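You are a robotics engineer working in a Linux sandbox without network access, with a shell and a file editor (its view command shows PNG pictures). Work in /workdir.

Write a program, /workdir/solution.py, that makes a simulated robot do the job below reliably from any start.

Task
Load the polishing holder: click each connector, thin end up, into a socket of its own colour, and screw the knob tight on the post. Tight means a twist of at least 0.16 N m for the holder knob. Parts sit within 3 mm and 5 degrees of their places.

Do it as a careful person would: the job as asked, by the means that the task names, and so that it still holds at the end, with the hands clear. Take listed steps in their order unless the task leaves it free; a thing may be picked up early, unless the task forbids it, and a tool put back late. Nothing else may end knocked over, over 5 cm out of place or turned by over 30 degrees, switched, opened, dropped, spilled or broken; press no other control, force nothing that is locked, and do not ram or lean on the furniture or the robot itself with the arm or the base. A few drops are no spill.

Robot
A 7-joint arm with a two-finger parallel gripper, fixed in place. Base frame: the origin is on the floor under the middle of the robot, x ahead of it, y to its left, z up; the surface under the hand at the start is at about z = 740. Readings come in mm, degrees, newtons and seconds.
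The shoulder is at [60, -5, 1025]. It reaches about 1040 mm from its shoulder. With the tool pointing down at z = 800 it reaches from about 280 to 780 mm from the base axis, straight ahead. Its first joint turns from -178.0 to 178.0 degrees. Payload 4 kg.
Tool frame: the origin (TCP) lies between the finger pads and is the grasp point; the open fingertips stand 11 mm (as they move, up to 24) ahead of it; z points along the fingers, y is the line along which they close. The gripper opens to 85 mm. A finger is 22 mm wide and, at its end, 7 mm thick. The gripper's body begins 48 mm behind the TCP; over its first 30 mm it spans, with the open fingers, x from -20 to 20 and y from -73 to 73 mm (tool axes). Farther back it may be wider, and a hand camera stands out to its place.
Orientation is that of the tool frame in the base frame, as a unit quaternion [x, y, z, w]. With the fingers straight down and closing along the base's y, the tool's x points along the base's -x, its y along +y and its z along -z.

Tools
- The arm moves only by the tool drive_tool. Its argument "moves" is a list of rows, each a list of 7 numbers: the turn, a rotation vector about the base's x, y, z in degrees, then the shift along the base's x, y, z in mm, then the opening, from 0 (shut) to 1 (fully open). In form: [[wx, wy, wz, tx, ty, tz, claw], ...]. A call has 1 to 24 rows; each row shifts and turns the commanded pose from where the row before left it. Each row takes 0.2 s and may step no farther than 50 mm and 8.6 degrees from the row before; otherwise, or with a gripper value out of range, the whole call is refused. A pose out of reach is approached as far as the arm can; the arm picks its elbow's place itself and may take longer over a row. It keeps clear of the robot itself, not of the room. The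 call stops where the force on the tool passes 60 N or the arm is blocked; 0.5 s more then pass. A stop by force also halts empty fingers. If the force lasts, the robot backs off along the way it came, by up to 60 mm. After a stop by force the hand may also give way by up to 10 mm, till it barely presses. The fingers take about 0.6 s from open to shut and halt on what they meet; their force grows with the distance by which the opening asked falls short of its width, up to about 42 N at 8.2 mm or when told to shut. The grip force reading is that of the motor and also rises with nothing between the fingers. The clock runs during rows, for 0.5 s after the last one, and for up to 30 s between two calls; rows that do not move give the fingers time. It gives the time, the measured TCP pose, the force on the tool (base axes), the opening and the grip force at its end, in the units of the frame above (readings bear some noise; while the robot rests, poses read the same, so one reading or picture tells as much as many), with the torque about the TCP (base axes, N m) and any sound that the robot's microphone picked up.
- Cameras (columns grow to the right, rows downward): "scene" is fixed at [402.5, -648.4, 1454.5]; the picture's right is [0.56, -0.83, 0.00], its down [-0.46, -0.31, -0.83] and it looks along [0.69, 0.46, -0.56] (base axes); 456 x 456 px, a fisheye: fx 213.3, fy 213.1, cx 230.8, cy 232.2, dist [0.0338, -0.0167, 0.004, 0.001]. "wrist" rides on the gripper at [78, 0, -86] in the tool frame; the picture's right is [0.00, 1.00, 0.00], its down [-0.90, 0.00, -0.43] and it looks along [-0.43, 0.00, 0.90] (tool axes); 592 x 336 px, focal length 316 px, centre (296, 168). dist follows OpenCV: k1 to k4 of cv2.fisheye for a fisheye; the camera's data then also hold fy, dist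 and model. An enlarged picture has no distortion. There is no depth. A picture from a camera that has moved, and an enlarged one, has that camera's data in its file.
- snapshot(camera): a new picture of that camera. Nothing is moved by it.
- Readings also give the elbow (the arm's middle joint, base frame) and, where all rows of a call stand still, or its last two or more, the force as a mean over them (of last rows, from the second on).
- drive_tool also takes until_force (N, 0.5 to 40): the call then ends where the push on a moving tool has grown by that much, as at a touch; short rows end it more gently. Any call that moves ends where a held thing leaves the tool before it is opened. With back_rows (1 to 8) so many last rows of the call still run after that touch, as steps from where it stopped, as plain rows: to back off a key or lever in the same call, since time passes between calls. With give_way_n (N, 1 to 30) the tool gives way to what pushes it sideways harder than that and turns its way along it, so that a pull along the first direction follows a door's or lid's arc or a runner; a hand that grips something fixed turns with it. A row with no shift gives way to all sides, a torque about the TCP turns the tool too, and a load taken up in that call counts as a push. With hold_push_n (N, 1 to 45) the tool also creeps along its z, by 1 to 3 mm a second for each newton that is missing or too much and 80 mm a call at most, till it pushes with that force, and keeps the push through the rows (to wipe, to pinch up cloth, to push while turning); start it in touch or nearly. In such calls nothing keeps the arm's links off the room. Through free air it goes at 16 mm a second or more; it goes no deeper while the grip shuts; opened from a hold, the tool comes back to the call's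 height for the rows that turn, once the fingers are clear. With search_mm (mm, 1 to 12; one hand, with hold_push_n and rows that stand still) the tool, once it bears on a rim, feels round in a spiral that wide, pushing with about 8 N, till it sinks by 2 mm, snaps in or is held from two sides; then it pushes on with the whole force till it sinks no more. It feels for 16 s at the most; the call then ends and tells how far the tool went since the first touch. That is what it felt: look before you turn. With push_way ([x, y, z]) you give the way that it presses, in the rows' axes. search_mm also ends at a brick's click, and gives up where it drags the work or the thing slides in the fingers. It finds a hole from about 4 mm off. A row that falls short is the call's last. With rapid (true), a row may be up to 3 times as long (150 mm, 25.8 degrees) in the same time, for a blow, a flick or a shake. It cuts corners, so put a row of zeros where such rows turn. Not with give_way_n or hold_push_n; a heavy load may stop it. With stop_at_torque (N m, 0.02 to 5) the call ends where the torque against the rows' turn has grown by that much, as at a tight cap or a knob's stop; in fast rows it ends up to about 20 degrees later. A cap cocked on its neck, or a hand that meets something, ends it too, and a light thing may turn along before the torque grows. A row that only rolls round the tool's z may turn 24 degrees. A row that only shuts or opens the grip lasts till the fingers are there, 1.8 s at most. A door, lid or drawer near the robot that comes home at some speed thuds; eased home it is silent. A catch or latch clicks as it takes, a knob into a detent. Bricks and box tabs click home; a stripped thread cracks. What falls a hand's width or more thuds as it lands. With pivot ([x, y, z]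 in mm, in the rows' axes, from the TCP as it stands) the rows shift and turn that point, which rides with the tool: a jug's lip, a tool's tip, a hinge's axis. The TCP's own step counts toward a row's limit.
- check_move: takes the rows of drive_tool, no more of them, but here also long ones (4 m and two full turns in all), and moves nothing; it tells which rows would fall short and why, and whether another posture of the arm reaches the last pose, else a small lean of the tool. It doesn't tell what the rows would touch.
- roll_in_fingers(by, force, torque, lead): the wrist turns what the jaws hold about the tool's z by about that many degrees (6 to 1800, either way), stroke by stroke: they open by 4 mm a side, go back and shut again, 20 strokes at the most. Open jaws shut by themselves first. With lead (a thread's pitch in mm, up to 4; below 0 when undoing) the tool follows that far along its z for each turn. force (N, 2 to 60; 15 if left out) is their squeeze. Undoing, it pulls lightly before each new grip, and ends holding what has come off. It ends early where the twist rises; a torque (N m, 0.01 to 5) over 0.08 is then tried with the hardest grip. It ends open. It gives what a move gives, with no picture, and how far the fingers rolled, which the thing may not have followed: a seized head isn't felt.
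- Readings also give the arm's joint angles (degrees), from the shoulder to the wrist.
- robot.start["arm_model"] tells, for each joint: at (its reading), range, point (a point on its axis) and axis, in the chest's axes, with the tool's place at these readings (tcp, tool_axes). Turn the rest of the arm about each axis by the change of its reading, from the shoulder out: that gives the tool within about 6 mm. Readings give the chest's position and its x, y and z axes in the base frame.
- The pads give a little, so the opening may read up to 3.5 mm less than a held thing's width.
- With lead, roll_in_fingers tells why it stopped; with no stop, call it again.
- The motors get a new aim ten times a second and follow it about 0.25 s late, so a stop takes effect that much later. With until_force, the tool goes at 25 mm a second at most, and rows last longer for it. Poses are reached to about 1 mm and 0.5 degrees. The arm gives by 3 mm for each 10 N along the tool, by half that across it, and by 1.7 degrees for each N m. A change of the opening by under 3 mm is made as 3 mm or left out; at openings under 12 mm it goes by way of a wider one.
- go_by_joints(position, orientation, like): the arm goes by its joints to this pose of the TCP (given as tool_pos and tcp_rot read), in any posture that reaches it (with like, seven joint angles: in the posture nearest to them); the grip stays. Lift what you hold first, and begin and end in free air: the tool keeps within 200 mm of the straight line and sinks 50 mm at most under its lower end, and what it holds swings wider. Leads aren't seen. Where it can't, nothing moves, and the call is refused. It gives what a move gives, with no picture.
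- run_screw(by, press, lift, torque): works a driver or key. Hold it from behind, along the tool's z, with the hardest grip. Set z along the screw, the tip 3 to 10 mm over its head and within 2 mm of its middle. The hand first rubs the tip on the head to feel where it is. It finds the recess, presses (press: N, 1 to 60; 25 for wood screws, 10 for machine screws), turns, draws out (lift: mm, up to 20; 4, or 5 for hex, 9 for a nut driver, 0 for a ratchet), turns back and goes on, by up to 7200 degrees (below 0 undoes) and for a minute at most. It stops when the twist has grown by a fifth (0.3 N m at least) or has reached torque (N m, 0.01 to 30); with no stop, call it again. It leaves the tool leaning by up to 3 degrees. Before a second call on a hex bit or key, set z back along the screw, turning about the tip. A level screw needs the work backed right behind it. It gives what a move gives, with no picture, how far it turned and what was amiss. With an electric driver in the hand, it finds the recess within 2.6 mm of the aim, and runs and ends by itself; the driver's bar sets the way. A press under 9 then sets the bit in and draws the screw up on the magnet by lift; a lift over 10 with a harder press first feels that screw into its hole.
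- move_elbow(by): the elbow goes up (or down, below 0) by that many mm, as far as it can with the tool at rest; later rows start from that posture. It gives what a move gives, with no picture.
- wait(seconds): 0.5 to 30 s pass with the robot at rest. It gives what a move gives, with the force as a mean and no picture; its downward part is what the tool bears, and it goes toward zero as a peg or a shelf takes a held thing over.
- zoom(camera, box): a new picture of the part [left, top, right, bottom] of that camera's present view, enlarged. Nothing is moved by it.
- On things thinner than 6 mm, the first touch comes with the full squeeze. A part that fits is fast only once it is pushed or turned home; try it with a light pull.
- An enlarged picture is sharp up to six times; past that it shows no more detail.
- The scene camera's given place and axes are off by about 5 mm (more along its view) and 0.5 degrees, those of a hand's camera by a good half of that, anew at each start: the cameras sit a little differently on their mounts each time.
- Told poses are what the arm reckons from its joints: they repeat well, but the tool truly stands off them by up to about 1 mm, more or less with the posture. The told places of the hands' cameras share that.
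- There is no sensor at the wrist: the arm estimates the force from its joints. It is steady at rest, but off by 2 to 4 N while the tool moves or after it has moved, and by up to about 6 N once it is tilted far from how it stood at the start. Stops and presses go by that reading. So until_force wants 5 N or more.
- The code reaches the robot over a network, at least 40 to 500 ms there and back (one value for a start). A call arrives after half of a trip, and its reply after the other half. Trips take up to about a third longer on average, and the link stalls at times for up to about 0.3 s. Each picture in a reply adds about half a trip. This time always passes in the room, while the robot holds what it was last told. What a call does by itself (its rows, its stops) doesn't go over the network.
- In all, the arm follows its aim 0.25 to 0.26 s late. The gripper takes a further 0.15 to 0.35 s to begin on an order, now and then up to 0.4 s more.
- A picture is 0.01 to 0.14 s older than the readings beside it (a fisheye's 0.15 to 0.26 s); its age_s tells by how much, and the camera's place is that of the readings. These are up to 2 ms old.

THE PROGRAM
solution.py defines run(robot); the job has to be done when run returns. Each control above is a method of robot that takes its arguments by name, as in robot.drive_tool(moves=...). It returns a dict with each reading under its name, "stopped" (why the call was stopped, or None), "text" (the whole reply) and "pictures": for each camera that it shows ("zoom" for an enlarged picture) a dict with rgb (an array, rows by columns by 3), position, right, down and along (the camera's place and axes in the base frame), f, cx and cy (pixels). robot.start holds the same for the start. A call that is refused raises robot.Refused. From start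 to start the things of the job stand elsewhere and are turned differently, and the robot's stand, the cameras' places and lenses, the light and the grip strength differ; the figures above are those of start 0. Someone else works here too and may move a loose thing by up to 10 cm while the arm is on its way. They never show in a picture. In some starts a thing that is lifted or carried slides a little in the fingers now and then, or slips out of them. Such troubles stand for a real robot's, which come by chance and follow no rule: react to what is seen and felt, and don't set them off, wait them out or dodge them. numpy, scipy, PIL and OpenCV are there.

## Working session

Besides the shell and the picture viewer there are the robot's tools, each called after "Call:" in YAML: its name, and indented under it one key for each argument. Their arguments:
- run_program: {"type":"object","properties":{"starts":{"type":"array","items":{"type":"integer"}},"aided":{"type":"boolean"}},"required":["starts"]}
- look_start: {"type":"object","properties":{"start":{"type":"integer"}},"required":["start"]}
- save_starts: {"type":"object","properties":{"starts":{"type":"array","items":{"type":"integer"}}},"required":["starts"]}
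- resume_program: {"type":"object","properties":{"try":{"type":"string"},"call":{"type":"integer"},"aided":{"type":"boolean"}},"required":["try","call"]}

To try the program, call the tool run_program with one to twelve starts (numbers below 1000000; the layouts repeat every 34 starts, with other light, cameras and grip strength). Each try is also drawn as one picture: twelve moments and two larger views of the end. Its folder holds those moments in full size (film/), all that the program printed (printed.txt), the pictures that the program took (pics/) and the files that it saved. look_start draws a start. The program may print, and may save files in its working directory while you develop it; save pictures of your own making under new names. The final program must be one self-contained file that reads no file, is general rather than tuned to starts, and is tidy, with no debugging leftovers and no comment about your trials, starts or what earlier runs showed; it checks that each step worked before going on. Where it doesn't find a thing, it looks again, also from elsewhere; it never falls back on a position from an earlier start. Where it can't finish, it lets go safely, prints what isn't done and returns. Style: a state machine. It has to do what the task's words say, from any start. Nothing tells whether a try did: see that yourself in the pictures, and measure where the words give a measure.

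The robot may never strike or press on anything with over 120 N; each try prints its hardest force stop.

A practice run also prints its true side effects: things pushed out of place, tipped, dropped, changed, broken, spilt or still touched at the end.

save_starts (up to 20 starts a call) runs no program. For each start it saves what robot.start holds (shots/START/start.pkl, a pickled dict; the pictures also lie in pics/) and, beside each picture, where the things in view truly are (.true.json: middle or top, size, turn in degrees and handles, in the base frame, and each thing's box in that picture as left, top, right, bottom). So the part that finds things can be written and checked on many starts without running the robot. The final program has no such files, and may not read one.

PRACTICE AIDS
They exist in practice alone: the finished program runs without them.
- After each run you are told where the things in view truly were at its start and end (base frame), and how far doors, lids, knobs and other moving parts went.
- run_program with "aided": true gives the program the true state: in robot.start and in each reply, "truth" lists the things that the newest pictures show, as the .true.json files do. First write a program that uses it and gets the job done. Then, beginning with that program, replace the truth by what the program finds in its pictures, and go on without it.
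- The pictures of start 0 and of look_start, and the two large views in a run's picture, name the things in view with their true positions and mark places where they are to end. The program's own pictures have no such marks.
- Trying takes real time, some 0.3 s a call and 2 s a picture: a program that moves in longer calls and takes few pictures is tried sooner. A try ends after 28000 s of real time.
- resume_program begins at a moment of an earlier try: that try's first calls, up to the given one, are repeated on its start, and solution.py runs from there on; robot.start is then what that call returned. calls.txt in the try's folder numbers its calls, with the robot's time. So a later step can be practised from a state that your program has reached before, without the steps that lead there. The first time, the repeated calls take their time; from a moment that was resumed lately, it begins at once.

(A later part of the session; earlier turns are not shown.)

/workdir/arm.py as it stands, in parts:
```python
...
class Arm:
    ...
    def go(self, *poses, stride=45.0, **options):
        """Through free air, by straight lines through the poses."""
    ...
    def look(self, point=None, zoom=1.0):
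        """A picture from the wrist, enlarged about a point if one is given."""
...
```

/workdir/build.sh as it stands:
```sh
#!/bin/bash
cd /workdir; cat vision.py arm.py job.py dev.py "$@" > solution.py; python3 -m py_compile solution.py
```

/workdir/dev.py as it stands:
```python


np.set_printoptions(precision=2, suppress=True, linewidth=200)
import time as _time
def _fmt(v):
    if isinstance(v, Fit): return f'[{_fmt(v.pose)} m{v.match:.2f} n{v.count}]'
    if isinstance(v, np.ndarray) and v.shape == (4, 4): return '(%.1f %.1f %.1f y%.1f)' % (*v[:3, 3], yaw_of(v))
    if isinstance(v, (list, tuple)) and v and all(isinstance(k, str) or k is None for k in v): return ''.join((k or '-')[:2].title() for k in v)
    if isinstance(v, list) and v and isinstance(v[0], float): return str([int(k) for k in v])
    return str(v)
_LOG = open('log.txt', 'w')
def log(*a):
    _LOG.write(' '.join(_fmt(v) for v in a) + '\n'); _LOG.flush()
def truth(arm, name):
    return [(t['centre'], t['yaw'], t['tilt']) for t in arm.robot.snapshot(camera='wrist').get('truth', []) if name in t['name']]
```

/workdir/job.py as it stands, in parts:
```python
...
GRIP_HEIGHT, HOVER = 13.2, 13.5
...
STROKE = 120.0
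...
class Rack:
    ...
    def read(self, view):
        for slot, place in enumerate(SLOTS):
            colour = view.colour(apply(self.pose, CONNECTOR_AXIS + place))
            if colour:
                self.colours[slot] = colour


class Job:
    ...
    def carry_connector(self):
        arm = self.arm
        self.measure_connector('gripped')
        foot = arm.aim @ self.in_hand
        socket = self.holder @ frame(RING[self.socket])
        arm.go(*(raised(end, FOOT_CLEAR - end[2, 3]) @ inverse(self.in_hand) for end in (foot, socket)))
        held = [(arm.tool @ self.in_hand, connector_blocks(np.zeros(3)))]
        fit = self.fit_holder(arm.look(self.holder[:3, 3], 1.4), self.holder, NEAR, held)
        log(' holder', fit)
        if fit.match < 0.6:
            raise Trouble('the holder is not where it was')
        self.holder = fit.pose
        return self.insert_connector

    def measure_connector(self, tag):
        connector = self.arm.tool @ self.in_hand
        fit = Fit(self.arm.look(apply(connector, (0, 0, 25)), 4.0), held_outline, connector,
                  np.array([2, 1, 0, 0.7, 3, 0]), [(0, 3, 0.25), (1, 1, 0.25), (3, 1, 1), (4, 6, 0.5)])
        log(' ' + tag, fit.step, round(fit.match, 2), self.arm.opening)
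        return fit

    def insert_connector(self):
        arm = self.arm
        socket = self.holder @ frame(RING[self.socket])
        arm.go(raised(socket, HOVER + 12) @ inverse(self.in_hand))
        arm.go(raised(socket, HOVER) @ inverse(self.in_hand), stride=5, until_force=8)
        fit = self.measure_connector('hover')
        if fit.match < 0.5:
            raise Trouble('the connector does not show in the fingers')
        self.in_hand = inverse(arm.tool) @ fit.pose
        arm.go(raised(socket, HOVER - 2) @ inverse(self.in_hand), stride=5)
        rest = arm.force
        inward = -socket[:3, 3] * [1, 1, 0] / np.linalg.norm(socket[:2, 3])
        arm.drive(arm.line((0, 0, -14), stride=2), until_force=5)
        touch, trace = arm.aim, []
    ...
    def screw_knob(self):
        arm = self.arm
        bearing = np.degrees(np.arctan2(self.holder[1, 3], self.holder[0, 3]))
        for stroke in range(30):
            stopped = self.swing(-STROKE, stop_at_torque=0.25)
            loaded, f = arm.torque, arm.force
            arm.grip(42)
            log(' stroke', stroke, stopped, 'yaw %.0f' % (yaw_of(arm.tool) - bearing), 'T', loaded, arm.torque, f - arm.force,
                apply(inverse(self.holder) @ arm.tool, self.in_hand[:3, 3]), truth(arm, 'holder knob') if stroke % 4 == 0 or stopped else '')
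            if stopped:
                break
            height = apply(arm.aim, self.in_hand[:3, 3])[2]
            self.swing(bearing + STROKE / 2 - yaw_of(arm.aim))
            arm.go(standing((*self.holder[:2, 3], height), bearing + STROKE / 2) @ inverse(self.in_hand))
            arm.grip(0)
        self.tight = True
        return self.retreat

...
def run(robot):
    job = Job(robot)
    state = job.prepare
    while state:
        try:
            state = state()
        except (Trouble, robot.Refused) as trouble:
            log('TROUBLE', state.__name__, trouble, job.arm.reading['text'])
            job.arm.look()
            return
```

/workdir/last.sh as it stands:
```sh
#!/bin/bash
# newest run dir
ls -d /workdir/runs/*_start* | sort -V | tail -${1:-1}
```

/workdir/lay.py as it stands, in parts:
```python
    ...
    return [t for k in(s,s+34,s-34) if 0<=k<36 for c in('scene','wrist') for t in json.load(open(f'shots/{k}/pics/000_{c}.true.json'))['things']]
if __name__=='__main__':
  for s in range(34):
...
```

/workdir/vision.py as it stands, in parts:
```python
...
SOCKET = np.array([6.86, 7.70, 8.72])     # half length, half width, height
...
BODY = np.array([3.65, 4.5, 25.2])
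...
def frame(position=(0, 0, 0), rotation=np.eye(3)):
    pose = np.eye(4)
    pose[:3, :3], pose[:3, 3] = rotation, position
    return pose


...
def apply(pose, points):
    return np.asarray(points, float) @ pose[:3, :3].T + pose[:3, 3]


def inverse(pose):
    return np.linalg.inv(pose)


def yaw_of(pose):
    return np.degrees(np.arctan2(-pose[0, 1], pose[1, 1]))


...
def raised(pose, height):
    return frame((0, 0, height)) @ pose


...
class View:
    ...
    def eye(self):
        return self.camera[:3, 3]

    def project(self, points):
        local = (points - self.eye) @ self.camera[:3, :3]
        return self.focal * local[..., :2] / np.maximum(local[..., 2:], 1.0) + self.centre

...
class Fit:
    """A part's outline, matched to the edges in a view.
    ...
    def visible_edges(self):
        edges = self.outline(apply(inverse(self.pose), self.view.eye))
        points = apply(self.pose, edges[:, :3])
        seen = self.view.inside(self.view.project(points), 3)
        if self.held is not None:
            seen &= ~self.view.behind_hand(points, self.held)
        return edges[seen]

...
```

```bash
cd /workdir; cat $(./last.sh)/log.txt | cut -c1-230
```

```text
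cast [-0.04  0.11]
holder? (650.0 158.0 758.0 y9.0) [(650.9 159.9 755.5 y8.9) m0.97 n252]
calib [(650.6 160.1 755.5 y8.9) m0.97 n256] [27, 34, 11, 100, 3, 23, -22]
calib [(649.1 156.9 754.4 y8.9) m0.99 n258] [36, 47, 27, 71, -8, 59, -63]
calib [(648.0 163.3 754.6 y8.9) m0.98 n254] [2, 42, -14, 79, 1, 47, 37]
calib [(649.7 160.1 754.5 y8.9) m0.97 n255] [19, 42, 6, 75, -2, 52, -14]
mount [ 0.97  4.72 -2.56 -0.   -0.08 -0.07] (645.9 159.5 758.1 y9.0) 0.2340204899813326
BlTeBeBlTeBeBlTeBeBlTeBe
rack? (542.0 -48.0 748.0 y33.0) [(541.2 -46.3 748.1 y33.2) m0.77 n114]
rack? (622.0 394.0 748.0 y-30.0) [(622.5 395.4 748.1 y-30.3) m0.90 n130]
rack [(541.5 -46.6 748.1 y33.2) m0.69 n106] BlBeBlTeBeTe
rack [(622.7 394.9 748.1 y-30.4) m0.68 n104] TeBlBlBeBeTe
pick 0 blue tilt 10 [(541.5 -46.7 748.1 y33.2) m0.95 n90] [-21, 39, -6, 93, -4, 40, 52]
 gripped [-0.78  0.82 -0.   -0.76  1.11  0.  ] 1.0 9.2
 holder [(645.7 159.4 758.0 y9.0) m0.94 n127]
 hover [-0.07  0.68 -0.   -0.71 -0.1  -0.  ] 0.96 9.2
 push True 1.3@7.4 5.2@6.8 7.9@6.1 9.7@4.7 11.6@4.3 15.9@3.8 18.9@3.3 16.1@-0.8 [ 0.6   0.12 -0.84] [ 3.03  0.32 16.09]
pick 1 teal tilt 10 [(540.8 -45.5 748.1 y33.1) m0.83 n114] [-14, 33, -7, 107, -4, 32, 45]
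 gripped [-2.46  0.84 -0.   -0.58  3.01  0.  ] 1.0 9.2
 holder [(645.7 159.6 757.9 y9.0) m1.00 n130]
 hover [-0.47  0.61 -0.   -0.54  0.28  0.  ] 0.96 9.2
 push True 0.5@6.1 4.0@6.1 5.2@5.1 7.4@4.3 10.4@3.8 9.9@-0.3 [ 0.66 -0.29 -0.27] [0.07 0.81 9.95]
pick 11 beige tilt 10 [(540.0 -45.3 748.1 y33.3) m0.94 n109] [-18, 37, -7, 98, -4, 38, 50]
 gripped [-0.98  0.72  0.    0.02  5.99 -0.  ] 0.96 9.2
 holder [(645.6 159.6 758.2 y9.0) m0.99 n120]
 hover [ 0.56  0.99 -0.    0.32  0.53  0.  ] 1.0 8.7
 push True -0.1@7.0 3.6@7.0 6.2@6.5 8.2@5.5 7.2@1.2 [0.38 0.05 1.2 ] [0.4  0.35 7.24]
pick 2 beige tilt 10 [(539.5 -44.8 748.1 y33.1) m0.90 n101] [-10, 31, -7, 111, -5, 30, 42]
 gripped [-1.15  0.37 -0.    0.01  5.97  0.  ] 0.96 9.2
 holder [(645.5 159.6 757.8 y9.0) m1.00 n136]
 hover [-0.49  0.41 -0.   -0.54  0.19 -0.  ] 0.96 8.7
 push True 2.0@7.9 4.3@7.7 7.1@6.7 10.6@6.3 12.2@4.9 14.4@4.5 18.0@3.8 14.0@-0.6 [ 0.83  0.44 -0.6 ] [ 1.51  0.49 13.99]
pick 10 teal tilt 10 [(538.9 -44.6 748.1 y33.2) m0.95 n86] [-7, 29, -7, 115, -3, 27, 36]
 gripped [-1.01  0.1  -0.   -0.79  1.19 -0.  ] 1.0 9.2
 holder [(646.0 159.5 758.2 y8.9) m1.00 n132]
 hover [-0.4  -0.22 -0.   -0.7   0.16 -0.  ] 1.0 8.7
 push True 0.9@7.9 4.1@7.5 7.3@6.7 10.5@6.2 13.1@5.0 16.0@4.6 18.6@4.0 15.9@-0.4 [ 0.41 -0.03 -0.45] [ 1.26 -0.05 15.93]
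pick 3 blue tilt 10 [(538.5 -44.7 748.1 y33.4) m0.83 n115] [-17, 35, -9, 103, -2, 35, 45]
 gripped [-0.77  1.12  0.   -0.42  0.52 -0.  ] 0.96 9.2
 holder [(645.6 159.5 758.1 y9.0) m0.99 n189]
 hover [-0.22  0.7  -0.   -0.38 -0.1  -0.  ] 0.96 8.7
 push True 1.4@6.7 4.6@6.7 8.7@5.6 10.8@4.5 14.3@3.9 16.4@3.4 19.6@2.9 17.0@-1.4 [ 0.55 -0.15 -1.36] [ 1.48  0.91 17.  ]
pick 9 blue tilt 10 [(622.9 395.0 748.1 y-30.4) m0.82 n92] [46, 54, 19, 63, -7, 60, -62]
 gripped [-1.02  0.2  -0.   -0.94  1.35  0.  ] 0.98 9.2
 holder [(645.9 159.6 758.4 y8.9) m0.99 n183]
 hover [ 0.02  0.38 -0.   -0.72  0.47  0.  ] 1.0 8.7
 push True 0.5@6.5 4.4@6.4 6.1@5.1 9.3@4.2 11.9@3.5 9.2@-0.5 [ 0.3   0.25 -0.52] [ 2.13 -0.75  9.21]
pick 4 teal tilt 10 [(622.6 394.5 748.1 y-30.4) m0.88 n83] [46, 50, 18, 71, -6, 55, -61]
 gripped [-0.72  0.38 -0.   -0.76  1.23  0.  ] 1.0 9.2
 holder [(646.0 159.5 758.1 y9.0) m1.00 n225]
 hover [ 0.46  0.74 -0.   -0.54  0.26  0.  ] 1.0 9.2
 push True -0.2@3.2 2.8@3.3 7.1@3.1 5.2@-0.2 [ 0.12  0.13 -0.24] [ 0.48 -0.5   5.2 ]
pick 8 beige tilt 10 [(622.2 394.0 748.1 y-30.4) m0.87 n118] [45, 63, 19, 41, -8, 72, -65]
 gripped [-1.01  0.06 -0.    0.33  1.16  0.  ] 1.0 8.7
 holder [(645.9 159.4 758.1 y8.9) m0.99 n224]
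 hover [ 0.57  0.65 -0.    0.28  0.58  0.  ] 0.98 8.7
 push True 2.4@9.3 4.8@9.0 8.0@8.2 12.4@7.6 14.7@5.9 18.5@5.4 20.6@5.1 18.5@0.7 [0.92 0.19 0.66] [ 1.87  0.25 18.54]
pick 5 beige tilt 20 [(621.4 393.9 748.1 y-30.1) m0.66 n67] [51, 67, 24, 36, -3, 72, -72]
 gripped [-0.27  0.16 -0.   -0.43  1.17 -0.  ] 0.96 8.7
 holder [(645.9 159.4 758.2 y8.9) m1.00 n211]
 hover [ 1.81  0.47 -0.   -0.39 -1.05 -0.  ] 0.93 8.7
 push True -0.2@5.5 3.8@5.5 7.9@4.4 10.8@4.0 8.4@0.3 [-0.    0.43  0.3 ] [1.12 0.57 8.44]
pick 7 teal tilt 20 [(621.3 393.4 748.1 y-30.5) m0.71 n62] [48, 75, 22, 15, -2, 84, -73]
 gripped [ 0.7  -0.15 -0.   -0.03 -0.41  0.  ] 0.98 8.7
 holder [(646.2 159.4 758.1 y8.9) m1.00 n202]
 hover [ 1.48  0.62 -0.    0.13 -0.85  0.  ] 0.93 8.7
 push True 1.2@7.6 4.4@7.4 7.5@6.5 11.5@5.1 14.5@4.7 17.9@4.1 14.5@-0.2 [ 1.24  0.25 -0.22] [ 2.13  0.22 14.51]
pick 6 blue tilt 10 [(621.4 392.8 748.1 y-30.5) m0.77 n105] [45, 57, 16, 54, -6, 65, -64]
 gripped [-0.84 -0.18 -0.    0.89  1.16  0.  ] 1.0 8.7
 holder [(645.8 159.4 758.0 y8.9) m0.99 n204]
 hover [ 2.52  0.51  0.    1.13 -2.4   0.  ] 0.98 8.7
 push True 1.8@8.1 4.9@7.4 8.5@6.4 9.7@5.2 13.3@4.8 16.1@3.9 12.8@-0.3 [ 1.55 -0.03 -0.26] [ 1.53  0.57 12.82]
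inspect [(645.9 159.5 758.1 y9.0) m0.99 n219] True
knob? (658.0 0.0 740.1 y-0.0) [(657.9 0.9 740.1 y6.9) m0.70 n67]
knob 12 [(658.1 0.5 740.1 y6.8) m0.70 n67]
 holder [(645.8 159.3 758.0 y8.9) m0.98 n138]
 held knob [ 0.35 -0.01  0.    0.   -0.    5.11] 0.891566265060241
 set [-0.85 -0.14 -3.35] [-0.42 -0.44  0.45]
 stroke 0 None yaw 120 T 0.06 0.08 [ 2.55 -1.46 -2.4 ] [ 0.7  -0.03 43.38] [([646.0, 159.0, 815.0], 52.0, 0)]
TROUBLE screw_knob a pose is out of reach clock: 429.0
tool_pos: [645.5, 159.6, 841.6]
tcp_rot: [0.086, 0.991, 0.007, -0.106]
ft_force: [-1.6, 0.9, 0.9]
wrist_torque: [-0.24, -0.33, -0.11]
grip_width: 42.1
gripper_force: 0.0
joint angles: [34.4, 81.6, 99.8, 47.9, -89.0, 115.0, -175.3]
elbow: [412.0, 225.1, 1079.9]
out of reach, approached as far as the arm can: row 1 (row 1: joint 7 at its end (1 is at the shoulder); short by 1.0 mm and 8.0 degrees)
joints allow a turn about the tool's z of: [0.0, -350.0]
chest position: [0.0, 0.1, 1024.9]
chest axes: [[1.0, 0.0, 0.0], [0.0, 1.0, 0.0], [0.0, 0.0, 1.0]]
```

```bash
cd /workdir && cat >> dev.py <<'E'
import pickle as _pickle
_KEEP = open('fits.pkl', 'wb'); _N = [0]
_fit_init = Fit.__init__
def _init(self, view, outline, guess, freedom, search=(), held=None):
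    _fit_init(self, view, outline, guess, freedom, search, held)
    self.id = _N[0]; _N[0] += 1
    e = self.visible_edges()
    _pickle.dump(dict(id=self.id, kind=getattr(outline, '__name__', ''), jpg=cv2.imencode('.png', view.rgb)[1], told=view.told, camera=view.camera, focal=view.focal, centre=view.centre,
                      tool=view.tool, opening=view.opening, cast=view.cast, guess=guess, pose=self.pose, match=self.match, held=held,
                      model=view.project(apply(self.pose, e[:, :3])), found=getattr(self, 'found', np.zeros((0, 2)))), _KEEP); _KEEP.flush()
Fit.__init__ = _init
E
sed -i "s/return f'\[{_fmt(v.pose)} m/return f'[#{v.id} {_fmt(v.pose)} m/" dev.py
cat > show.py <<'E'
"""show.py rundir id id ... [-c cols] [-raw]: draws fits into v/m.png"""
import pickle,sys,cv2,numpy as np,glob
def load(run):
    if not run.startswith('runs') and not run.startswith('/'): run=glob.glob(f'/workdir/runs/{int(run):03d}_*')[0]
    out=[];f=open(run+'/fits.pkl','rb')
    while True:
        try: out.append(pickle.load(f))
        except EOFError: return out
def draw(d,raw=False,gain=1):
    im=cv2.imdecode(d['jpg'],1)[...,::-1].copy()
    if gain!=1: im=(255*(im/255)**(1/gain)).astype(np.uint8)
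    if not raw:
      for Q,c in((d['model'],(0,0,255)),(d['found'],(0,255,255))):
        for u in Q: cv2.circle(im,tuple((u*16).astype(int).tolist()),12,c,-1,cv2.LINE_AA,4)
    cv2.putText(im,f"#{d['id']} {d['match']:.2f}",(4,16),0,.5,(255,0,255),1)
    return im
def sheet(ims,cols=2,name='/workdir/v/m.png'):
    ims=list(ims)
    while len(ims)%cols: ims.append(0*ims[0])
    cv2.imwrite(name,np.vstack([np.hstack(ims[i:i+cols]) for i in range(0,len(ims),cols)]))
if __name__=='__main__':
    D=load(sys.argv[1]); sheet([draw(D[int(k)],'-raw' in sys.argv) for k in sys.argv[2:] if k[0]!='-'])
E
python3 - <<'E'
import cv2,glob,numpy as np,json
f=sorted(glob.glob('runs/012_start0/pics/*zoom.png'))
z=[p for p in f if abs(json.load(open(p[:-3]+'json')).get('f',json.load(open(p[:-3]+'json')).get('fx',0))/316-4)<.1]
print(len(z))
z=z[1::2]
ims=[cv2.imread(p)[:,170:420] for p in z]
cv2.imwrite('v/m.png',np.vstack([np.hstack(ims[i:i+6]) for i in(0,6)]))
E
```

```text
24
```

View /workdir/v/m.png

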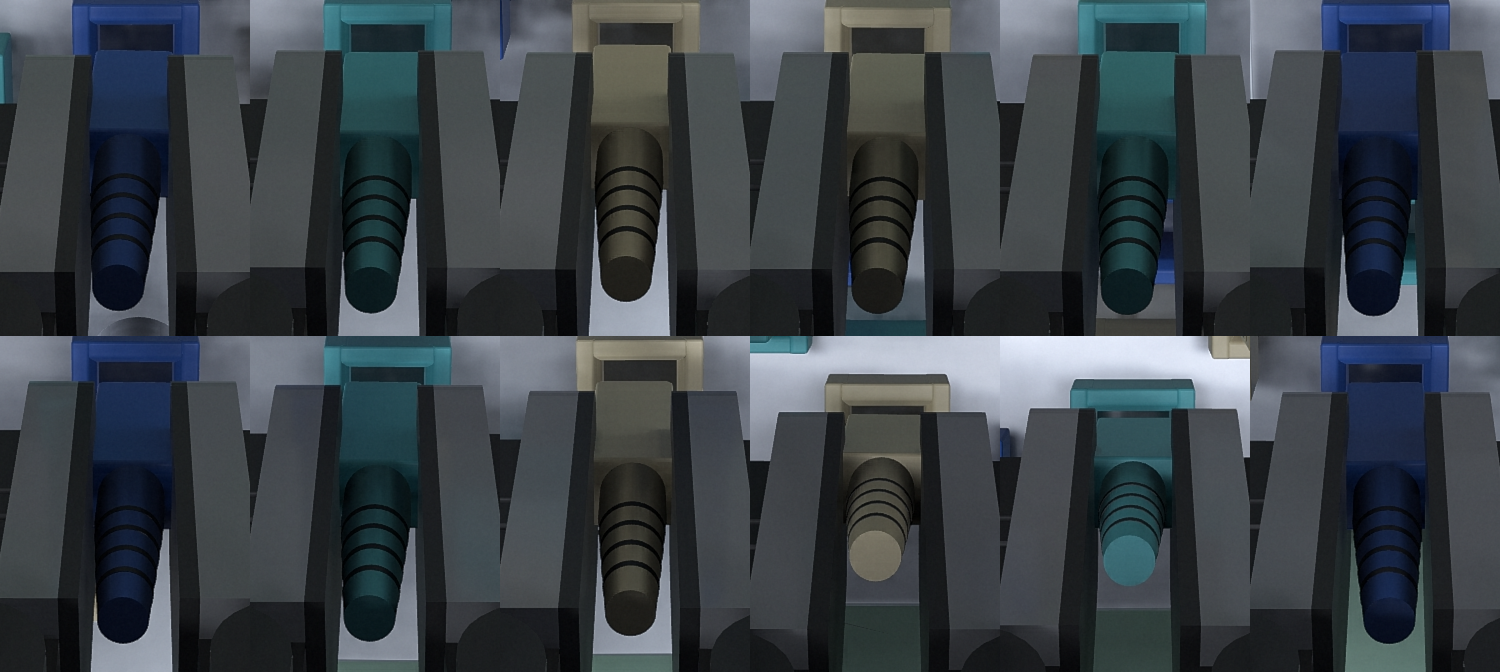

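```bash
cd /workdir && python3 - <<'E'
s=open('job.py').read()
s=s.replace('''        arm.go(raised(socket, HOVER + 12) @ inverse(self.in_hand))
        arm.go(raised(socket, HOVER) @ inverse(self.in_hand), stride=5, until_force=8)
        fit''','''        eye = apply(inverse(self.in_hand) @ arm.mount, (0, 0, 0))
        hover = socket @ frame((eye[0] / eye[2] * (HOVER + 1.5 - SOCKET[2]) - BODY[0], 0, HOVER))
        arm.go(raised(hover, 12) @ inverse(self.in_hand))
        arm.go(hover @ inverse(self.in_hand), stride=5, until_force=8)
        fit''')
s=s.replace("'yaw %.0f' % (yaw_of(arm.tool) - bearing)","'yaw %.0f' % (yaw_of(arm.tool @ self.in_hand) - bearing)").replace("bearing + STROKE / 2 - yaw_of(arm.aim))","bearing + STROKE / 2 - yaw_of(arm.aim @ self.in_hand))")
s=s.replace("log(' ' + tag, fit.step, round(fit.match, 2), self.arm.opening)","log(' ' + tag, fit.id, fit.step, round(fit.match, 2), self.arm.opening)")
s=s.replace('''        self.measure_connector('gripped')
''','')
s=s.replace('''            job.arm.look()
''','''            log(truth(job.arm, ''))
''')
open('job.py','w').write(s)
E
./build.sh
```

```text
(no output)
```

Call:
run_program:
  starts: [1,2,3,4,5,12]
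  aided: true

```text
start 1: the program ran to its end; ended at 629 s after 351 calls; force stops 0; side effects: none; picture: runs/013_start1/film.png
truly, at the start (base frame, mm): polishing holder middle [639.0, 122.0, 772.0], turned -83.0 degrees; blue connector middle [667.0, 311.0, 772.0], turned -84.0 degrees; beige connector middle [577.0, -79.0, 772.0], turned -78.0 degrees; blue connector middle [591.0, -141.0, 772.0], turned -78.0 degrees; teal connector middle [671.0, 279.0, 772.0], turned -84.0 degrees; blue connector middle [604.0, -204.0, 772.0], turned -78.0 degrees; teal connector middle [584.0, -110.0, 772.0], turned -78.0 degrees; blue connector middle [664.0, 343.0, 772.0], turned -84.0 degrees; beige connector middle [597.0, -173.0, 772.0], turned -78.0 degrees; teal connector middle [570.0, -48.0, 772.0], turned -78.0 degrees; holder knob middle [707.0, -32.0, 754.0], turned -31.0 degrees; connector rack middle [663.0, 358.0, 748.0], turned -84.0 degrees
truly, at the end (base frame, mm): polishing holder middle [639.0, 122.0, 772.0], turned -84.0 degrees; blue connector middle [686.0, 127.0, 783.0], turned -83.0 degrees; beige connector middle [595.0, 142.0, 783.0], turned -84.0 degrees; teal connector middle [667.0, 83.0, 783.0], turned -84.0 degrees; blue connector middle [591.0, 116.0, 783.0], turned -84.0 degrees; beige connector middle [658.0, 166.0, 783.0], turned -84.0 degrees; teal connector middle [677.0, 150.0, 783.0], turned -84.0 degrees; blue connector middle [644.0, 74.0, 783.0], turned -83.0 degrees; beige connector middle [683.0, 103.0, 783.0], turned -84.0 degrees; teal connector middle [610.0, 160.0, 783.0], turned -83.0 degrees; blue connector middle [633.0, 169.0, 783.0], turned -83.0 degrees; beige connector middle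 [620.0, 78.0, 783.0], turned -84.0 degrees; teal connector middle [600.0, 93.0, 783.0], turned -84.0 degrees; holder knob middle [639.0, 122.0, 810.0], turned 154.0 degrees; leaflet middle [856.0, 181.0, 873.0], turned -90.0 degrees; connector rack middle [660.0, 357.0, 748.0], turned -85.0 degrees

start 2: the program ran to its end; ended at 542 s after 321 calls; force stops 0; side effects: none; picture: runs/013_start2/film.png
truly, at the start (base frame, mm): polishing holder middle [666.0, 115.0, 772.0], turned -96.0 degrees; blue connector middle [654.0, 320.0, 772.0], turned -121.0 degrees; beige connector middle [658.0, -86.0, 772.0], turned -81.0 degrees; teal connector middle [721.0, 430.0, 772.0], turned -121.0 degrees; blue connector middle [668.0, -149.0, 772.0], turned -81.0 degrees; beige connector middle [704.0, 402.0, 772.0], turned -121.0 degrees; teal connector middle [637.0, 293.0, 772.0], turned -121.0 degrees; blue connector middle [678.0, -212.0, 772.0], turned -81.0 degrees; beige connector middle [687.0, 375.0, 772.0], turned -121.0 degrees; teal connector middle [663.0, -117.0, 772.0], turned -81.0 degrees; blue connector middle [671.0, 348.0, 772.0], turned -121.0 degrees; beige connector middle [673.0, -180.0, 772.0], turned -81.0 degrees; teal connector middle [653.0, -54.0, 772.0], turned -81.0 degrees; holder knob middle [755.0, -47.0, 754.0], turned -110.0 degrees; connector rack middle [665.0, -133.0, 748.0], turned -81.0 degrees; rubber strip middle [570.0, -415.0, 744.0], turned -88.0 degrees
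truly, at the end (base frame, mm): polishing holder middle [666.0, 115.0, 772.0], turned -96.0 degrees; blue connector middle [661.0, 68.0, 783.0], turned -96.0 degrees; beige connector middle [694.0, 154.0, 783.0], turned -97.0 degrees; teal connector middle [622.0, 96.0, 783.0], turned -96.0 degrees; blue connector middle [671.0, 163.0, 783.0], turned -96.0 degrees; beige connector middle [627.0, 144.0, 783.0], turned -97.0 degrees; teal connector middle [647.0, 159.0, 783.0], turned -97.0 degrees; blue connector middle [714.0, 110.0, 783.0], turned -97.0 degrees; beige connector middle [637.0, 77.0, 783.0], turned -96.0 degrees; teal connector middle [710.0, 135.0, 783.0], turned -97.0 degrees; blue connector middle [618.0, 121.0, 783.0], turned -96.0 degrees; beige connector middle [705.0, 87.0, 783.0], turned -97.0 degrees; teal connector middle [685.0, 71.0, 783.0], turned -97.0 degrees; holder knob middle [666.0, 115.0, 812.0], turned -95.0 degrees; leaflet middle [904.0, 46.0, 873.0], turned -89.0 degrees; connector rack middle [677.0, 359.0, 748.0], turned -121.0 degrees

start 3: the program ran to its end; ended at 423 s after 285 calls; force stops 0; side effects: none; picture: runs/013_start3/film.png
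truly, at the start (base frame, mm): polishing holder middle [700.0, 156.0, 772.0], turned -75.0 degrees; blue connector middle [576.0, 213.0, 772.0], turned -89.0 degrees; teal connector middle [573.0, 341.0, 772.0], turned -89.0 degrees; beige connector middle [574.0, 309.0, 772.0], turned -89.0 degrees; teal connector middle [577.0, 181.0, 772.0], turned -89.0 degrees; blue connector middle [743.0, -154.0, 772.0], turned -102.0 degrees; beige connector middle [574.0, 277.0, 772.0], turned -89.0 degrees; blue connector middle [575.0, 245.0, 772.0], turned -89.0 degrees; beige connector middle [749.0, -122.0, 772.0], turned -102.0 degrees; holder knob middle [669.0, 16.0, 754.0], turned 64.0 degrees; connector rack middle [575.0, 261.0, 748.0], turned -89.0 degrees
truly, at the end (base frame, mm): polishing holder middle [700.0, 156.0, 772.0], turned -75.0 degrees; teal connector middle [734.0, 122.0, 783.0], turned -75.0 degrees; blue connector middle [712.0, 110.0, 783.0], turned -74.0 degrees; beige connector middle [687.0, 110.0, 783.0], turned -75.0 degrees; teal connector middle [666.0, 122.0, 783.0], turned -75.0 degrees; holder knob middle [580.0, 3.0, 754.0], turned 169.0 degrees; connector rack middle [756.0, -75.0, 748.0], turned -102.0 degrees; connector rack middle [572.0, 260.0, 748.0], turned -89.0 degrees; rubber strip middle [620.0, -365.0, 744.0], turned -88.0 degrees; brass ring bar middle [675.0, -370.0, 744.0], turned -94.0 degrees; leaflet middle [948.0, 288.0, 873.0], turned -93.0 degrees; clamp bar middle [730.0, -370.0, 744.0], turned -87.0 degrees

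start 4: the program ran to its end; ended at 458 s after 302 calls; force stops 0; side effects: none; picture: runs/013_start4/film.png
truly, at the start (base frame, mm): polishing holder middle [692.0, 3.0, 772.0], turned -88.0 degrees; blue connector middle [619.0, 166.0, 772.0], turned -94.0 degrees; beige connector middle [677.0, -153.0, 772.0], turned -97.0 degrees; teal connector middle [627.0, 294.0, 772.0], turned -94.0 degrees; blue connector middle [669.0, -216.0, 772.0], turned -97.0 degrees; beige connector middle [625.0, 262.0, 772.0], turned -94.0 degrees; teal connector middle [617.0, 134.0, 772.0], turned -94.0 degrees; blue connector middle [661.0, -280.0, 772.0], turned -97.0 degrees; beige connector middle [623.0, 230.0, 772.0], turned -94.0 degrees; teal connector middle [673.0, -185.0, 772.0], turned -97.0 degrees; blue connector middle [621.0, 198.0, 772.0], turned -94.0 degrees; beige connector middle [665.0, -248.0, 772.0], turned -97.0 degrees; teal connector middle [681.0, -121.0, 772.0], turned -97.0 degrees; holder knob middle [743.0, -198.0, 754.0], turned -101.0 degrees
truly, at the end (base frame, mm): polishing holder middle [692.0, 3.0, 772.0], turned -88.0 degrees; blue connector middle [740.0, 5.0, 783.0], turned -88.0 degrees; beige connector middle [649.0, 27.0, 783.0], turned -88.0 degrees; teal connector middle [717.0, -37.0, 783.0], turned -88.0 degrees; blue connector middle [644.0, 2.0, 783.0], turned -88.0 degrees; beige connector middle [714.0, 46.0, 782.0], turned -87.0 degrees; teal connector middle [732.0, 29.0, 783.0], turned -87.0 degrees; blue connector middle [694.0, -45.0, 783.0], turned -88.0 degrees; beige connector middle [734.0, -19.0, 783.0], turned -88.0 degrees; teal connector middle [666.0, 44.0, 783.0],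 turned -87.0 degrees; blue connector middle [690.0, 51.0, 783.0], turned -88.0 degrees; beige connector middle [669.0, -39.0, 783.0], turned -88.0 degrees; teal connector middle [651.0, -22.0, 783.0], turned -88.0 degrees; holder knob middle [692.0, 3.0, 814.0], turned 109.0 degrees; connector rack middle [668.0, -199.0, 748.0], turned -97.0 degrees; connector rack middle [620.0, 214.0, 748.0], turned -94.0 degrees

start 5: the program ran to its end; ended at 35 s after 14 calls; force stops 0; side effects: none; picture: runs/013_start5/film.png
truly, at the start (base frame, mm): polishing holder middle [646.0, 72.0, 772.0], turned -86.0 degrees; blue connector middle [573.0, 226.0, 772.0], turned -103.0 degrees; beige connector middle [564.0, -82.0, 772.0], turned -82.0 degrees; teal connector middle [602.0, 350.0, 772.0], turned -103.0 degrees; blue connector middle [573.0, -145.0, 772.0], turned -82.0 degrees; beige connector middle [595.0, 319.0, 772.0], turned -103.0 degrees; teal connector middle [565.0, 195.0, 772.0], turned -103.0 degrees; blue connector middle [582.0, -209.0, 772.0], turned -82.0 degrees; beige connector middle [587.0, 288.0, 772.0], turned -103.0 degrees; teal connector middle [569.0, -114.0, 772.0], turned -82.0 degrees; blue connector middle [580.0, 257.0, 772.0], turned -103.0 degrees; beige connector middle [578.0, -177.0, 772.0], turned -82.0 degrees; teal connector middle [560.0, -50.0, 772.0], turned -82.0 degrees; holder knob middle [797.0, -64.0, 754.0], turned -11.0 degrees; connector rack middle [584.0, 272.0, 748.0], turned -103.0 degrees; connector rack middle [571.0, -130.0, 748.0], turned -82.0 degrees
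truly, at the end (base frame, mm): polishing holder middle [646.0, 72.0, 772.0], turned -86.0 degrees; blue connector middle [573.0, 226.0, 772.0], turned -103.0 degrees; beige connector middle [564.0, -82.0, 772.0], turned -82.0 degrees; teal connector middle [602.0, 350.0, 772.0], turned -103.0 degrees; teal connector middle [565.0, 195.0, 772.0], turned -103.0 degrees; blue connector middle [582.0, -209.0, 772.0], turned -82.0 degrees; teal connector middle [560.0, -50.0, 772.0], turned -82.0 degrees; holder knob middle [797.0, -64.0, 754.0], turned -11.0 degrees; leaflet middle [940.0, 121.0, 873.0], turned -87.0 degrees; connector rack middle [584.0, 272.0, 748.0], turned -103.0 degrees; connector rack middle [571.0, -130.0, 748.0], turned -82.0 degrees

start 12: the program ran to its end; ended at 633 s after 369 calls; force stops 0; side effects: none; picture: runs/013_start12/film.png
truly, at the start (base frame, mm): polishing holder middle [807.0, 52.0, 772.0], turned -81.0 degrees; blue connector middle [664.0, 141.0, 772.0], turned -91.0 degrees; teal connector middle [668.0, 269.0, 772.0], turned -91.0 degrees; blue connector middle [665.0, -46.0, 772.0], turned -87.0 degrees; beige connector middle [667.0, 237.0, 772.0], turned -91.0 degrees; teal connector middle [664.0, 109.0, 772.0], turned -91.0 degrees; blue connector middle [669.0, -110.0, 772.0], turned -87.0 degrees; beige connector middle [666.0, 205.0, 772.0], turned -91.0 degrees; blue connector middle [665.0, 173.0, 772.0], turned -91.0 degrees; beige connector middle [667.0, -78.0, 772.0], turned -87.0 degrees; holder knob middle [747.0, -149.0, 754.0], turned -72.0 degrees
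truly, at the end (base frame, mm): polishing holder middle [807.0, 52.0, 772.0], turned -81.0 degrees; blue connector middle [815.0, 5.0, 783.0], turned -80.0 degrees; beige connector middle [824.0, 97.0, 783.0], turned -80.0 degrees; teal connector middle [770.0, 22.0, 783.0], turned -81.0 degrees; blue connector middle [799.0, 100.0, 783.0], turned -81.0 degrees; beige connector middle [762.0, 69.0, 783.0], turned -80.0 degrees; teal connector middle [776.0, 89.0, 783.0], turned -80.0 degrees; blue connector middle [854.0, 60.0, 783.0], turned -80.0 degrees; beige connector middle [790.0, 7.0, 783.0], turned -81.0 degrees; teal connector middle [844.0, 83.0, 783.0], turned -81.0 degrees; blue connector middle [759.0, 44.0, 783.0], turned -81.0 degrees; beige connector middle [852.0, 35.0, 783.0], turned -81.0 degrees; teal connector middle [837.0, 15.0, 783.0], turned -81.0 degrees; holder knob middle [807.0, 52.0, 809.0], turned -22.0 degrees; connector rack middle [661.0, -30.0, 748.0], turned -87.0 degrees; leaflet middle [1032.0, -32.0, 873.0], turned -92.0 degrees
```

```bash
cd /workdir; for s in 1 2 3 4 12; do echo == $s; sed -n '/^inspect/,$p' runs/013_start$s/log.txt | cut -c1-200; done; echo; cat runs/013_start5/log.txt | cut -c1-200
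```

```text
== 1
inspect [#46 (639.1 121.5 758.1 y6.6) m0.97 n218] True
knob? (708.0 -32.0 740.1 y-0.0) [#47 (707.0 -32.4 740.1 y-6.9) m0.71 n68]
knob 12 [#48 (707.3 -32.7 740.1 y-6.8) m0.66 n63]
 holder [#49 (638.8 121.4 758.2 y6.6) m1.00 n142]
 held knob [-0.62 -0.61  0.    0.   -0.    0.01] 0.6744186046511628
 set [ 1.1   0.43 -3.24] [-0.92  1.06 -0.29]
 stroke 0 None yaw -60 T 0.19 0.15 [-3.47  2.47  0.43] [ 0.66 -0.15 43.24] [([639.0, 122.0, 815.0], -79.0, 0)]
 stroke 1 None yaw -60 T 0.09 0.08 [-3.25  2.24  0.74] [-0.77  2.11 43.65] 
 stroke 2 None yaw -60 T 0.11 0.09 [-1.95  1.25  0.93] [ 0.03 -0.11 43.44] 
 stroke 3 None yaw -60 T 0.08 0.1 [-2.49  1.86  0.39] [-0.31  0.91 43.24] 
 stroke 4 None yaw -60 T 0.13 0.04 [-2.1   0.14 -0.17] [ 0.24 -0.25 43.36] [([639.0, 122.0, 814.0], 161.0, 0)]
 stroke 5 None yaw -60 T 0.2 0.17 [ 0.   -0.24  0.28] [-0.53 -0.16 44.06] 
 stroke 6 None yaw -60 T -0.05 0.01 [0.85 0.22 0.79] [-0.76 -0.27 44.05] 
 stroke 7 None yaw -60 T 0.05 0.06 [-1.66  0.91  0.42] [ 0.26 -0.24 43.86] 
 stroke 8 None yaw -60 T 0.0 -0.09 [-2.6   1.13  0.6 ] [ 0.39  0.02 44.24] [([639.0, 122.0, 812.0], 40.0, 0)]
 stroke 9 None yaw -60 T 0.14 0.11 [-2.05  1.14  0.26] [ 0.23 -0.28 43.77] 
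 stroke 10 None yaw -60 T 0.12 0.12 [-1.62  0.21  0.13] [ 0.68  0.23 44.06] 
 stroke 11 None yaw -60 T 0.0 -0.04 [-2.08  0.86 -0.2 ] [ 0.63 -0.22 43.48] 
 stroke 12 None yaw -60 T 0.12 0.14 [ 0.07  1.05 -0.02] [-0.18  0.25 43.56] [([639.0, 122.0, 810.0], -80.0, 0)]
 stroke 13 None yaw -60 T 0.1 0.02 [ 0.18  2.41 -1.16] [-0.09 -0.12 43.87] 
 stroke 14 stopped in row 3: the held thing left the tool; the commanded pose is now the measured one yaw 44 T -0.03 -0.01 [-0.35  0.    0.59] [ 1.49 -1.86 50.36] [([639.0, 122.0, 810.0], 154.0, 0)]
== 2
inspect [#46 (665.5 115.5 760.0 y-6.2) m0.96 n212] True
knob? (756.0 -46.0 742.0 y-0.0) [#47 (755.3 -46.3 742.0 y7.1) m0.78 n75]
knob 12 [#48 (754.5 -46.0 742.0 y7.2) m0.71 n68]
 holder [#49 (665.8 116.0 760.3 y-6.2) m0.98 n139]
 held knob [ 1.35  0.04  0.    0.   -0.    9.78] 0.9390243902439024
 set [-1.07 -0.07 -3.21] [ 1.98 -0.72 -0.47]
 stroke 0 None yaw -60 T 0.04 -0.16 [-0.2  -3.26 -0.4 ] [-0.94  2.01 43.47] [([666.0, 115.0, 815.0], -156.0, 0)]
 stroke 1 None yaw -60 T -0.08 -0.11 [ 2.62 -2.18  0.17] [ 0.36  0.28 44.28] 
 stroke 2 None yaw -60 T 0.01 -0.09 [ 2.16 -0.03  0.17] [ 0.39  0.62 43.4 ] 
 stroke 3 None yaw -60 T 0.1 -0.03 [ 1.75 -0.84  0.48] [-0.41 -0.17 43.55] 
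 stroke 4 None yaw -60 T -0.01 -0.08 [ 2.93 -1.06  0.23] [ 0.08  0.28 43.87] [([666.0, 115.0, 814.0], 83.0, 0)]
 stroke 5 None yaw -60 T 0.06 -0.08 [ 0.92 -1.    0.39] [-0.52 -0.08 43.55] 
 stroke 6 None yaw -60 T -0.12 -0.09 [ 1.47 -1.72 -1.13] [ 0.25  0.34 43.79] 
 stroke 7 None yaw -60 T -0.1 -0.21 [ 1.42 -0.98  0.58] [ 0.48  0.06 43.39] 
 stroke 8 None yaw -60 T -0.03 -0.02 [ 1.68 -0.89  0.47] [-0.54 -0.1  43.48] [([666.0, 115.0, 812.0], -38.0, 0)]
 stroke 9 stopped in row 8: the torque grew by the amount asked; the commanded pose is now the measured one yaw 3 T -0.13 -0.14 [-0.08  0.13  0.55] [ 0.57 -0.03 44.47] [([666.0, 115.0, 812.0], -95.0, 
== 3
inspect [#46 (700.2 155.8 758.0 y15.2) m0.99 n221] True
knob? (668.0 14.0 740.0 y-0.0) [#47 (669.0 15.5 740.0 y-0.1) m0.76 n73]
knob 12 [#48 (669.2 15.4 740.0 y-0.0) m0.79 n76]
TROUBLE pick_knob the fingers did not get the knob clock: 422.3
tool_pos: [664.3, 15.4, 780.3]
tcp_rot: [0.994, 0.01, 0.106, -0.002]
ft_force: [0.6, 0.2, 0.8]
mean force: [0.61, 0.19, 0.81]
wrist_torque: [0.01, -0.08, -0.04]
grip_width: 0.0
gripper_force: 24.1
joint angles: [1.9, 48.5, 1.0, 86.2, -1.6, 33.1, 1.1]
elbow: [375.3, 4.9, 1304.0]
joints allow a turn about the tool's z of: [220.0, -220.0]
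chest position: [-0.1, -0.2, 1024.8]
chest axes: [[1.0, 0.0, 0.0], [0.0, 1.0, 0.0], [0.0, 0.0, 1.0]]
[([700.0, 156.0, 772.0], -75.0, 0), ([734.0, 122.0, 783.0], -75.0, 0), ([712.0, 110.0, 783.0], -74.0, 0), ([687.0, 110.0, 783.0], -75.0, 0), ([666.0, 122.0, 783.0], -75.0, 0), ([580.0, 3.0, 754.0], 16
== 4
inspect [#46 (691.0 3.6 758.0 y2.2) m0.99 n217] True
knob? (742.0 -196.0 740.0 y-0.0) [#47 (742.7 -196.8 740.0 y-14.6) m0.94 n90]
knob 12 [#48 (742.2 -197.6 740.0 y-14.4) m0.91 n87]
 holder [#49 (691.2 3.5 757.8 y2.2) m0.97 n140]
 held knob [ 1.04  0.7   0.   -0.   -0.   -0.  ] 0.8977272727272727
 set [-0.73 -0.92 -3.08] [ 0.71 -2.72  0.8 ]
 stroke 0 None yaw -60 T 0.03 -0.04 [ 3.94 -1.82 -2.43] [-0.36  0.3  43.74] [([692.0, 3.0, 815.0], -144.0, 0)]
 stroke 1 None yaw -60 T 0.14 0.09 [ 0.61 -1.81  0.3 ] [ 0.06  0.6  44.03] 
 stroke 2 None yaw -60 T 0.23 0.18 [ 1.21 -2.    0.39] [ 0.2   0.46 44.12] 
 stroke 3 None yaw -60 T -0.05 0.02 [ 0.22 -2.26  0.02] [ 0.11  0.73 43.62] 
 stroke 4 stopped in row 14: the torque grew by the amount asked; the commanded pose is now the measured one yaw -47 T -0.07 0.01 [ 0.42 -0.96 -0.21] [-0.13 -0.63 44.01] [([692.0, 3.0, 814.0], 109.0, 
== 12
inspect [#46 (807.0 52.5 758.3 y9.3) m0.98 n215] False
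knob? (746.0 -148.0 740.3 y-0.0) [#47 (746.8 -148.8 740.3 y-14.4) m0.74 n71]
knob 12 [#48 (747.7 -148.8 740.3 y-14.3) m0.82 n79]
 holder [#49 (807.1 52.3 758.4 y9.3) m0.94 n137]
 held knob [ 0.37 -0.    0.    0.   -0.   -4.67] 0.6309523809523809
 set [-0.02  0.09 -3.68] [ 1.68 -0.71 -0.76]
 stroke 0 None yaw -60 T 0.11 0.04 [ 1.59 -2.38 -0.54] [-0.26  0.93 42.84] [([807.0, 52.0, 815.0], -117.0, 0)]
 stroke 1 None yaw -60 T 0.07 0.03 [ 0.07 -1.93 -0.29] [-0.24  0.06 43.07] 
 stroke 2 None yaw -60 T 0.09 0.04 [ 0.88 -2.52  0.76] [ 0.4   0.92 43.64] 
 stroke 3 None yaw -60 T -0.01 0.04 [ 0.1  -1.51  1.23] [ 0.4  -0.1  43.65] 
 stroke 4 None yaw -60 T -0.07 0.01 [ 0.37 -1.31  1.33] [-0.04  0.43 43.22] [([807.0, 52.0, 814.0], 123.0, 0)]
 stroke 5 None yaw -60 T 0.09 0.13 [-0.47 -1.85  0.45] [ 0.25 -0.11 43.15] 
 stroke 6 None yaw -60 T 0.07 0.07 [-1.   -1.59  0.03] [ 0.4   0.11 43.23] 
 stroke 7 None yaw -60 T 0.09 0.08 [-1.44 -1.11  1.66] [ 0.29  0.32 43.86] 
 stroke 8 None yaw -60 T 0.15 0.1 [-1.45 -1.19 -0.34] [ 0.18  0.38 42.85] [([807.0, 52.0, 812.0], 3.0, 0)]
 stroke 9 None yaw -60 T 0.03 0.13 [-1.53 -1.39 -0.19] [ 0.08  0.51 43.62] 
 stroke 10 None yaw -60 T 0.1 0.06 [-1.69 -2.43  1.66] [ 0.04  0.48 43.73] 
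 stroke 11 None yaw -60 T 0.21 0.13 [-2.98 -1.19  0.63] [ 0.36  0.13 43.42] 
 stroke 12 None yaw -60 T 0.01 0.19 [-2.09 -0.97  0.51] [ 0.52 -0.17 43.32] [([807.0, 52.0, 810.0], -118.0, 0)]
 stroke 13 None yaw -60 T 0.01 0.17 [-1.11 -1.83  1.06] [ 0.13 -0.08 43.64] 
 stroke 14 None yaw -60 T 0.13 0.07 [-2.39 -2.25  0.75] [ 0.08  0.07 43.03] 
 stroke 15 stopped in row 4: the held thing left the tool; the commanded pose is now the measured one yaw 35 T -0.06 0.08 [-1.03 -0.21 -0.33] [ 2.59 -0.94 49.77] [([807.0, 52.0, 809.0], -22.0, 0)]

cast [-0.11  0.06]
TROUBLE study_holder the holder was not found clock: 32.6
tool_pos: [719.1, 70.7, 1109.2]
tcp_rot: [0.978, 0.0, 0.207, -0.002]
ft_force: [0.5, -1.2, 1.1]
mean force: [0.75, -0.99, 1.1]
wrist_torque: [0.09, 0.12, 0.17]
grip_width: 85.2
gripper_force: 0.1
joint angles: [4.4, 32.4, -6.2, 55.6, 7.3, 68.5, -10.1]
elbow: [285.0, 12.1, 1380.0]
joints allow a turn about the tool's z of: [180.0, -200.0]
chest position: [-0.2, 0.0, 1025.0]
chest axes: [[1.0, 0.0, 0.0], [0.0, 1.0, 0.0], [0.0, 0.0, 1.0]]
[([646.0, 72.0, 772.0], -86.0, 0), ([573.0, 226.0, 772.0], -103.0, 0), ([564.0, -82.0, 772.0], -82.0, 0), ([602.0, 350.0, 772.0], -103.0, 0), ([565.0, 195.0, 772.0], -103.0, 0), ([582.0, -209.0, 772.0
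```

```bash
cd /workdir && grep -n drive_tool runs/013_start1/calls.txt | tail -7 | cut -c1-260; grep -h '^mount' runs/013*/log.txt; grep -h 'hover' runs/013*/log.txt | awk '{print}' | cut -c1-80 | head -64 | column -c 200; grep -h push runs/013*/log.txt | awk '{n=0; for(i=3;i<=NF;i++) if($i ~ /@/){split($i,a,"@"); if(a[1]+0>n) n=a[1]+0}; printf "%s ",n}'; ls runs/013_start5/pics
```

```text
344:344 616.0 s drive_tool
345:345 620.3 s drive_tool
346:346 621.5 s drive_tool
347:347 623.6 s drive_tool
348:348 625.1 s drive_tool
349:349 627.0 s drive_tool
351:351 628.7 s drive_tool
mount [-0.25  1.06 -0.87 -0.11 -0.25 -0.06] (639.0 121.6 758.1 y6.6) 0.15301807224173455
mount [-2.77  0.8  -2.53  0.15 -0.08 -0.04] (807.0 52.4 758.1 y9.3) 0.163632832119018
mount [-0.27 -0.97  1.79  0.46 -0.29  0.03] (665.6 115.7 760.1 y-6.2) 0.2121792121978168
mount [-2.68  1.66 -2.87  0.09  0.11 -0.06] (700.2 155.7 758.2 y15.2) 0.08879386576534354
mount [-0.31 -0.04 -4.48 -0.14 -0.03 -0.  ] (691.0 3.7 758.0 y2.2) 0.12802463907456207
18.5 11.7 19.6 8.6 11.5 8.8 9.8 8.3 16.8 18.5 18.3 16.3 14.2 16.4 15.1 20 16.8 13.2 12.6 9.1 19.2 7.9 17.5 13.5 12.2 16.4 8.7 11.8 13 18.8 15.2 13.7 10.1 8.9 8.3 13.2 17.2 20.2 18.9 17.9 17.3 7.7 17.4 11.4 18.1 19.5 18.9 16.2 12 14.3 18.2 17.6 12.4 18 14.3 7 15.4 12.3 17.3 9.8 000_scene.json
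000_scene.png
000_wrist.json
000_wrist.png
004_wrist.json
004_wrist.png
006_wrist.json
006_wrist.png
009_wrist.json
009_wrist.png
012_wrist.json
012_wrist.png
014_wrist.json
014_wrist.png
017_wrist.json
017_wrist.png
018_wrist.json
018_wrist.pngbash: column: command not found
```

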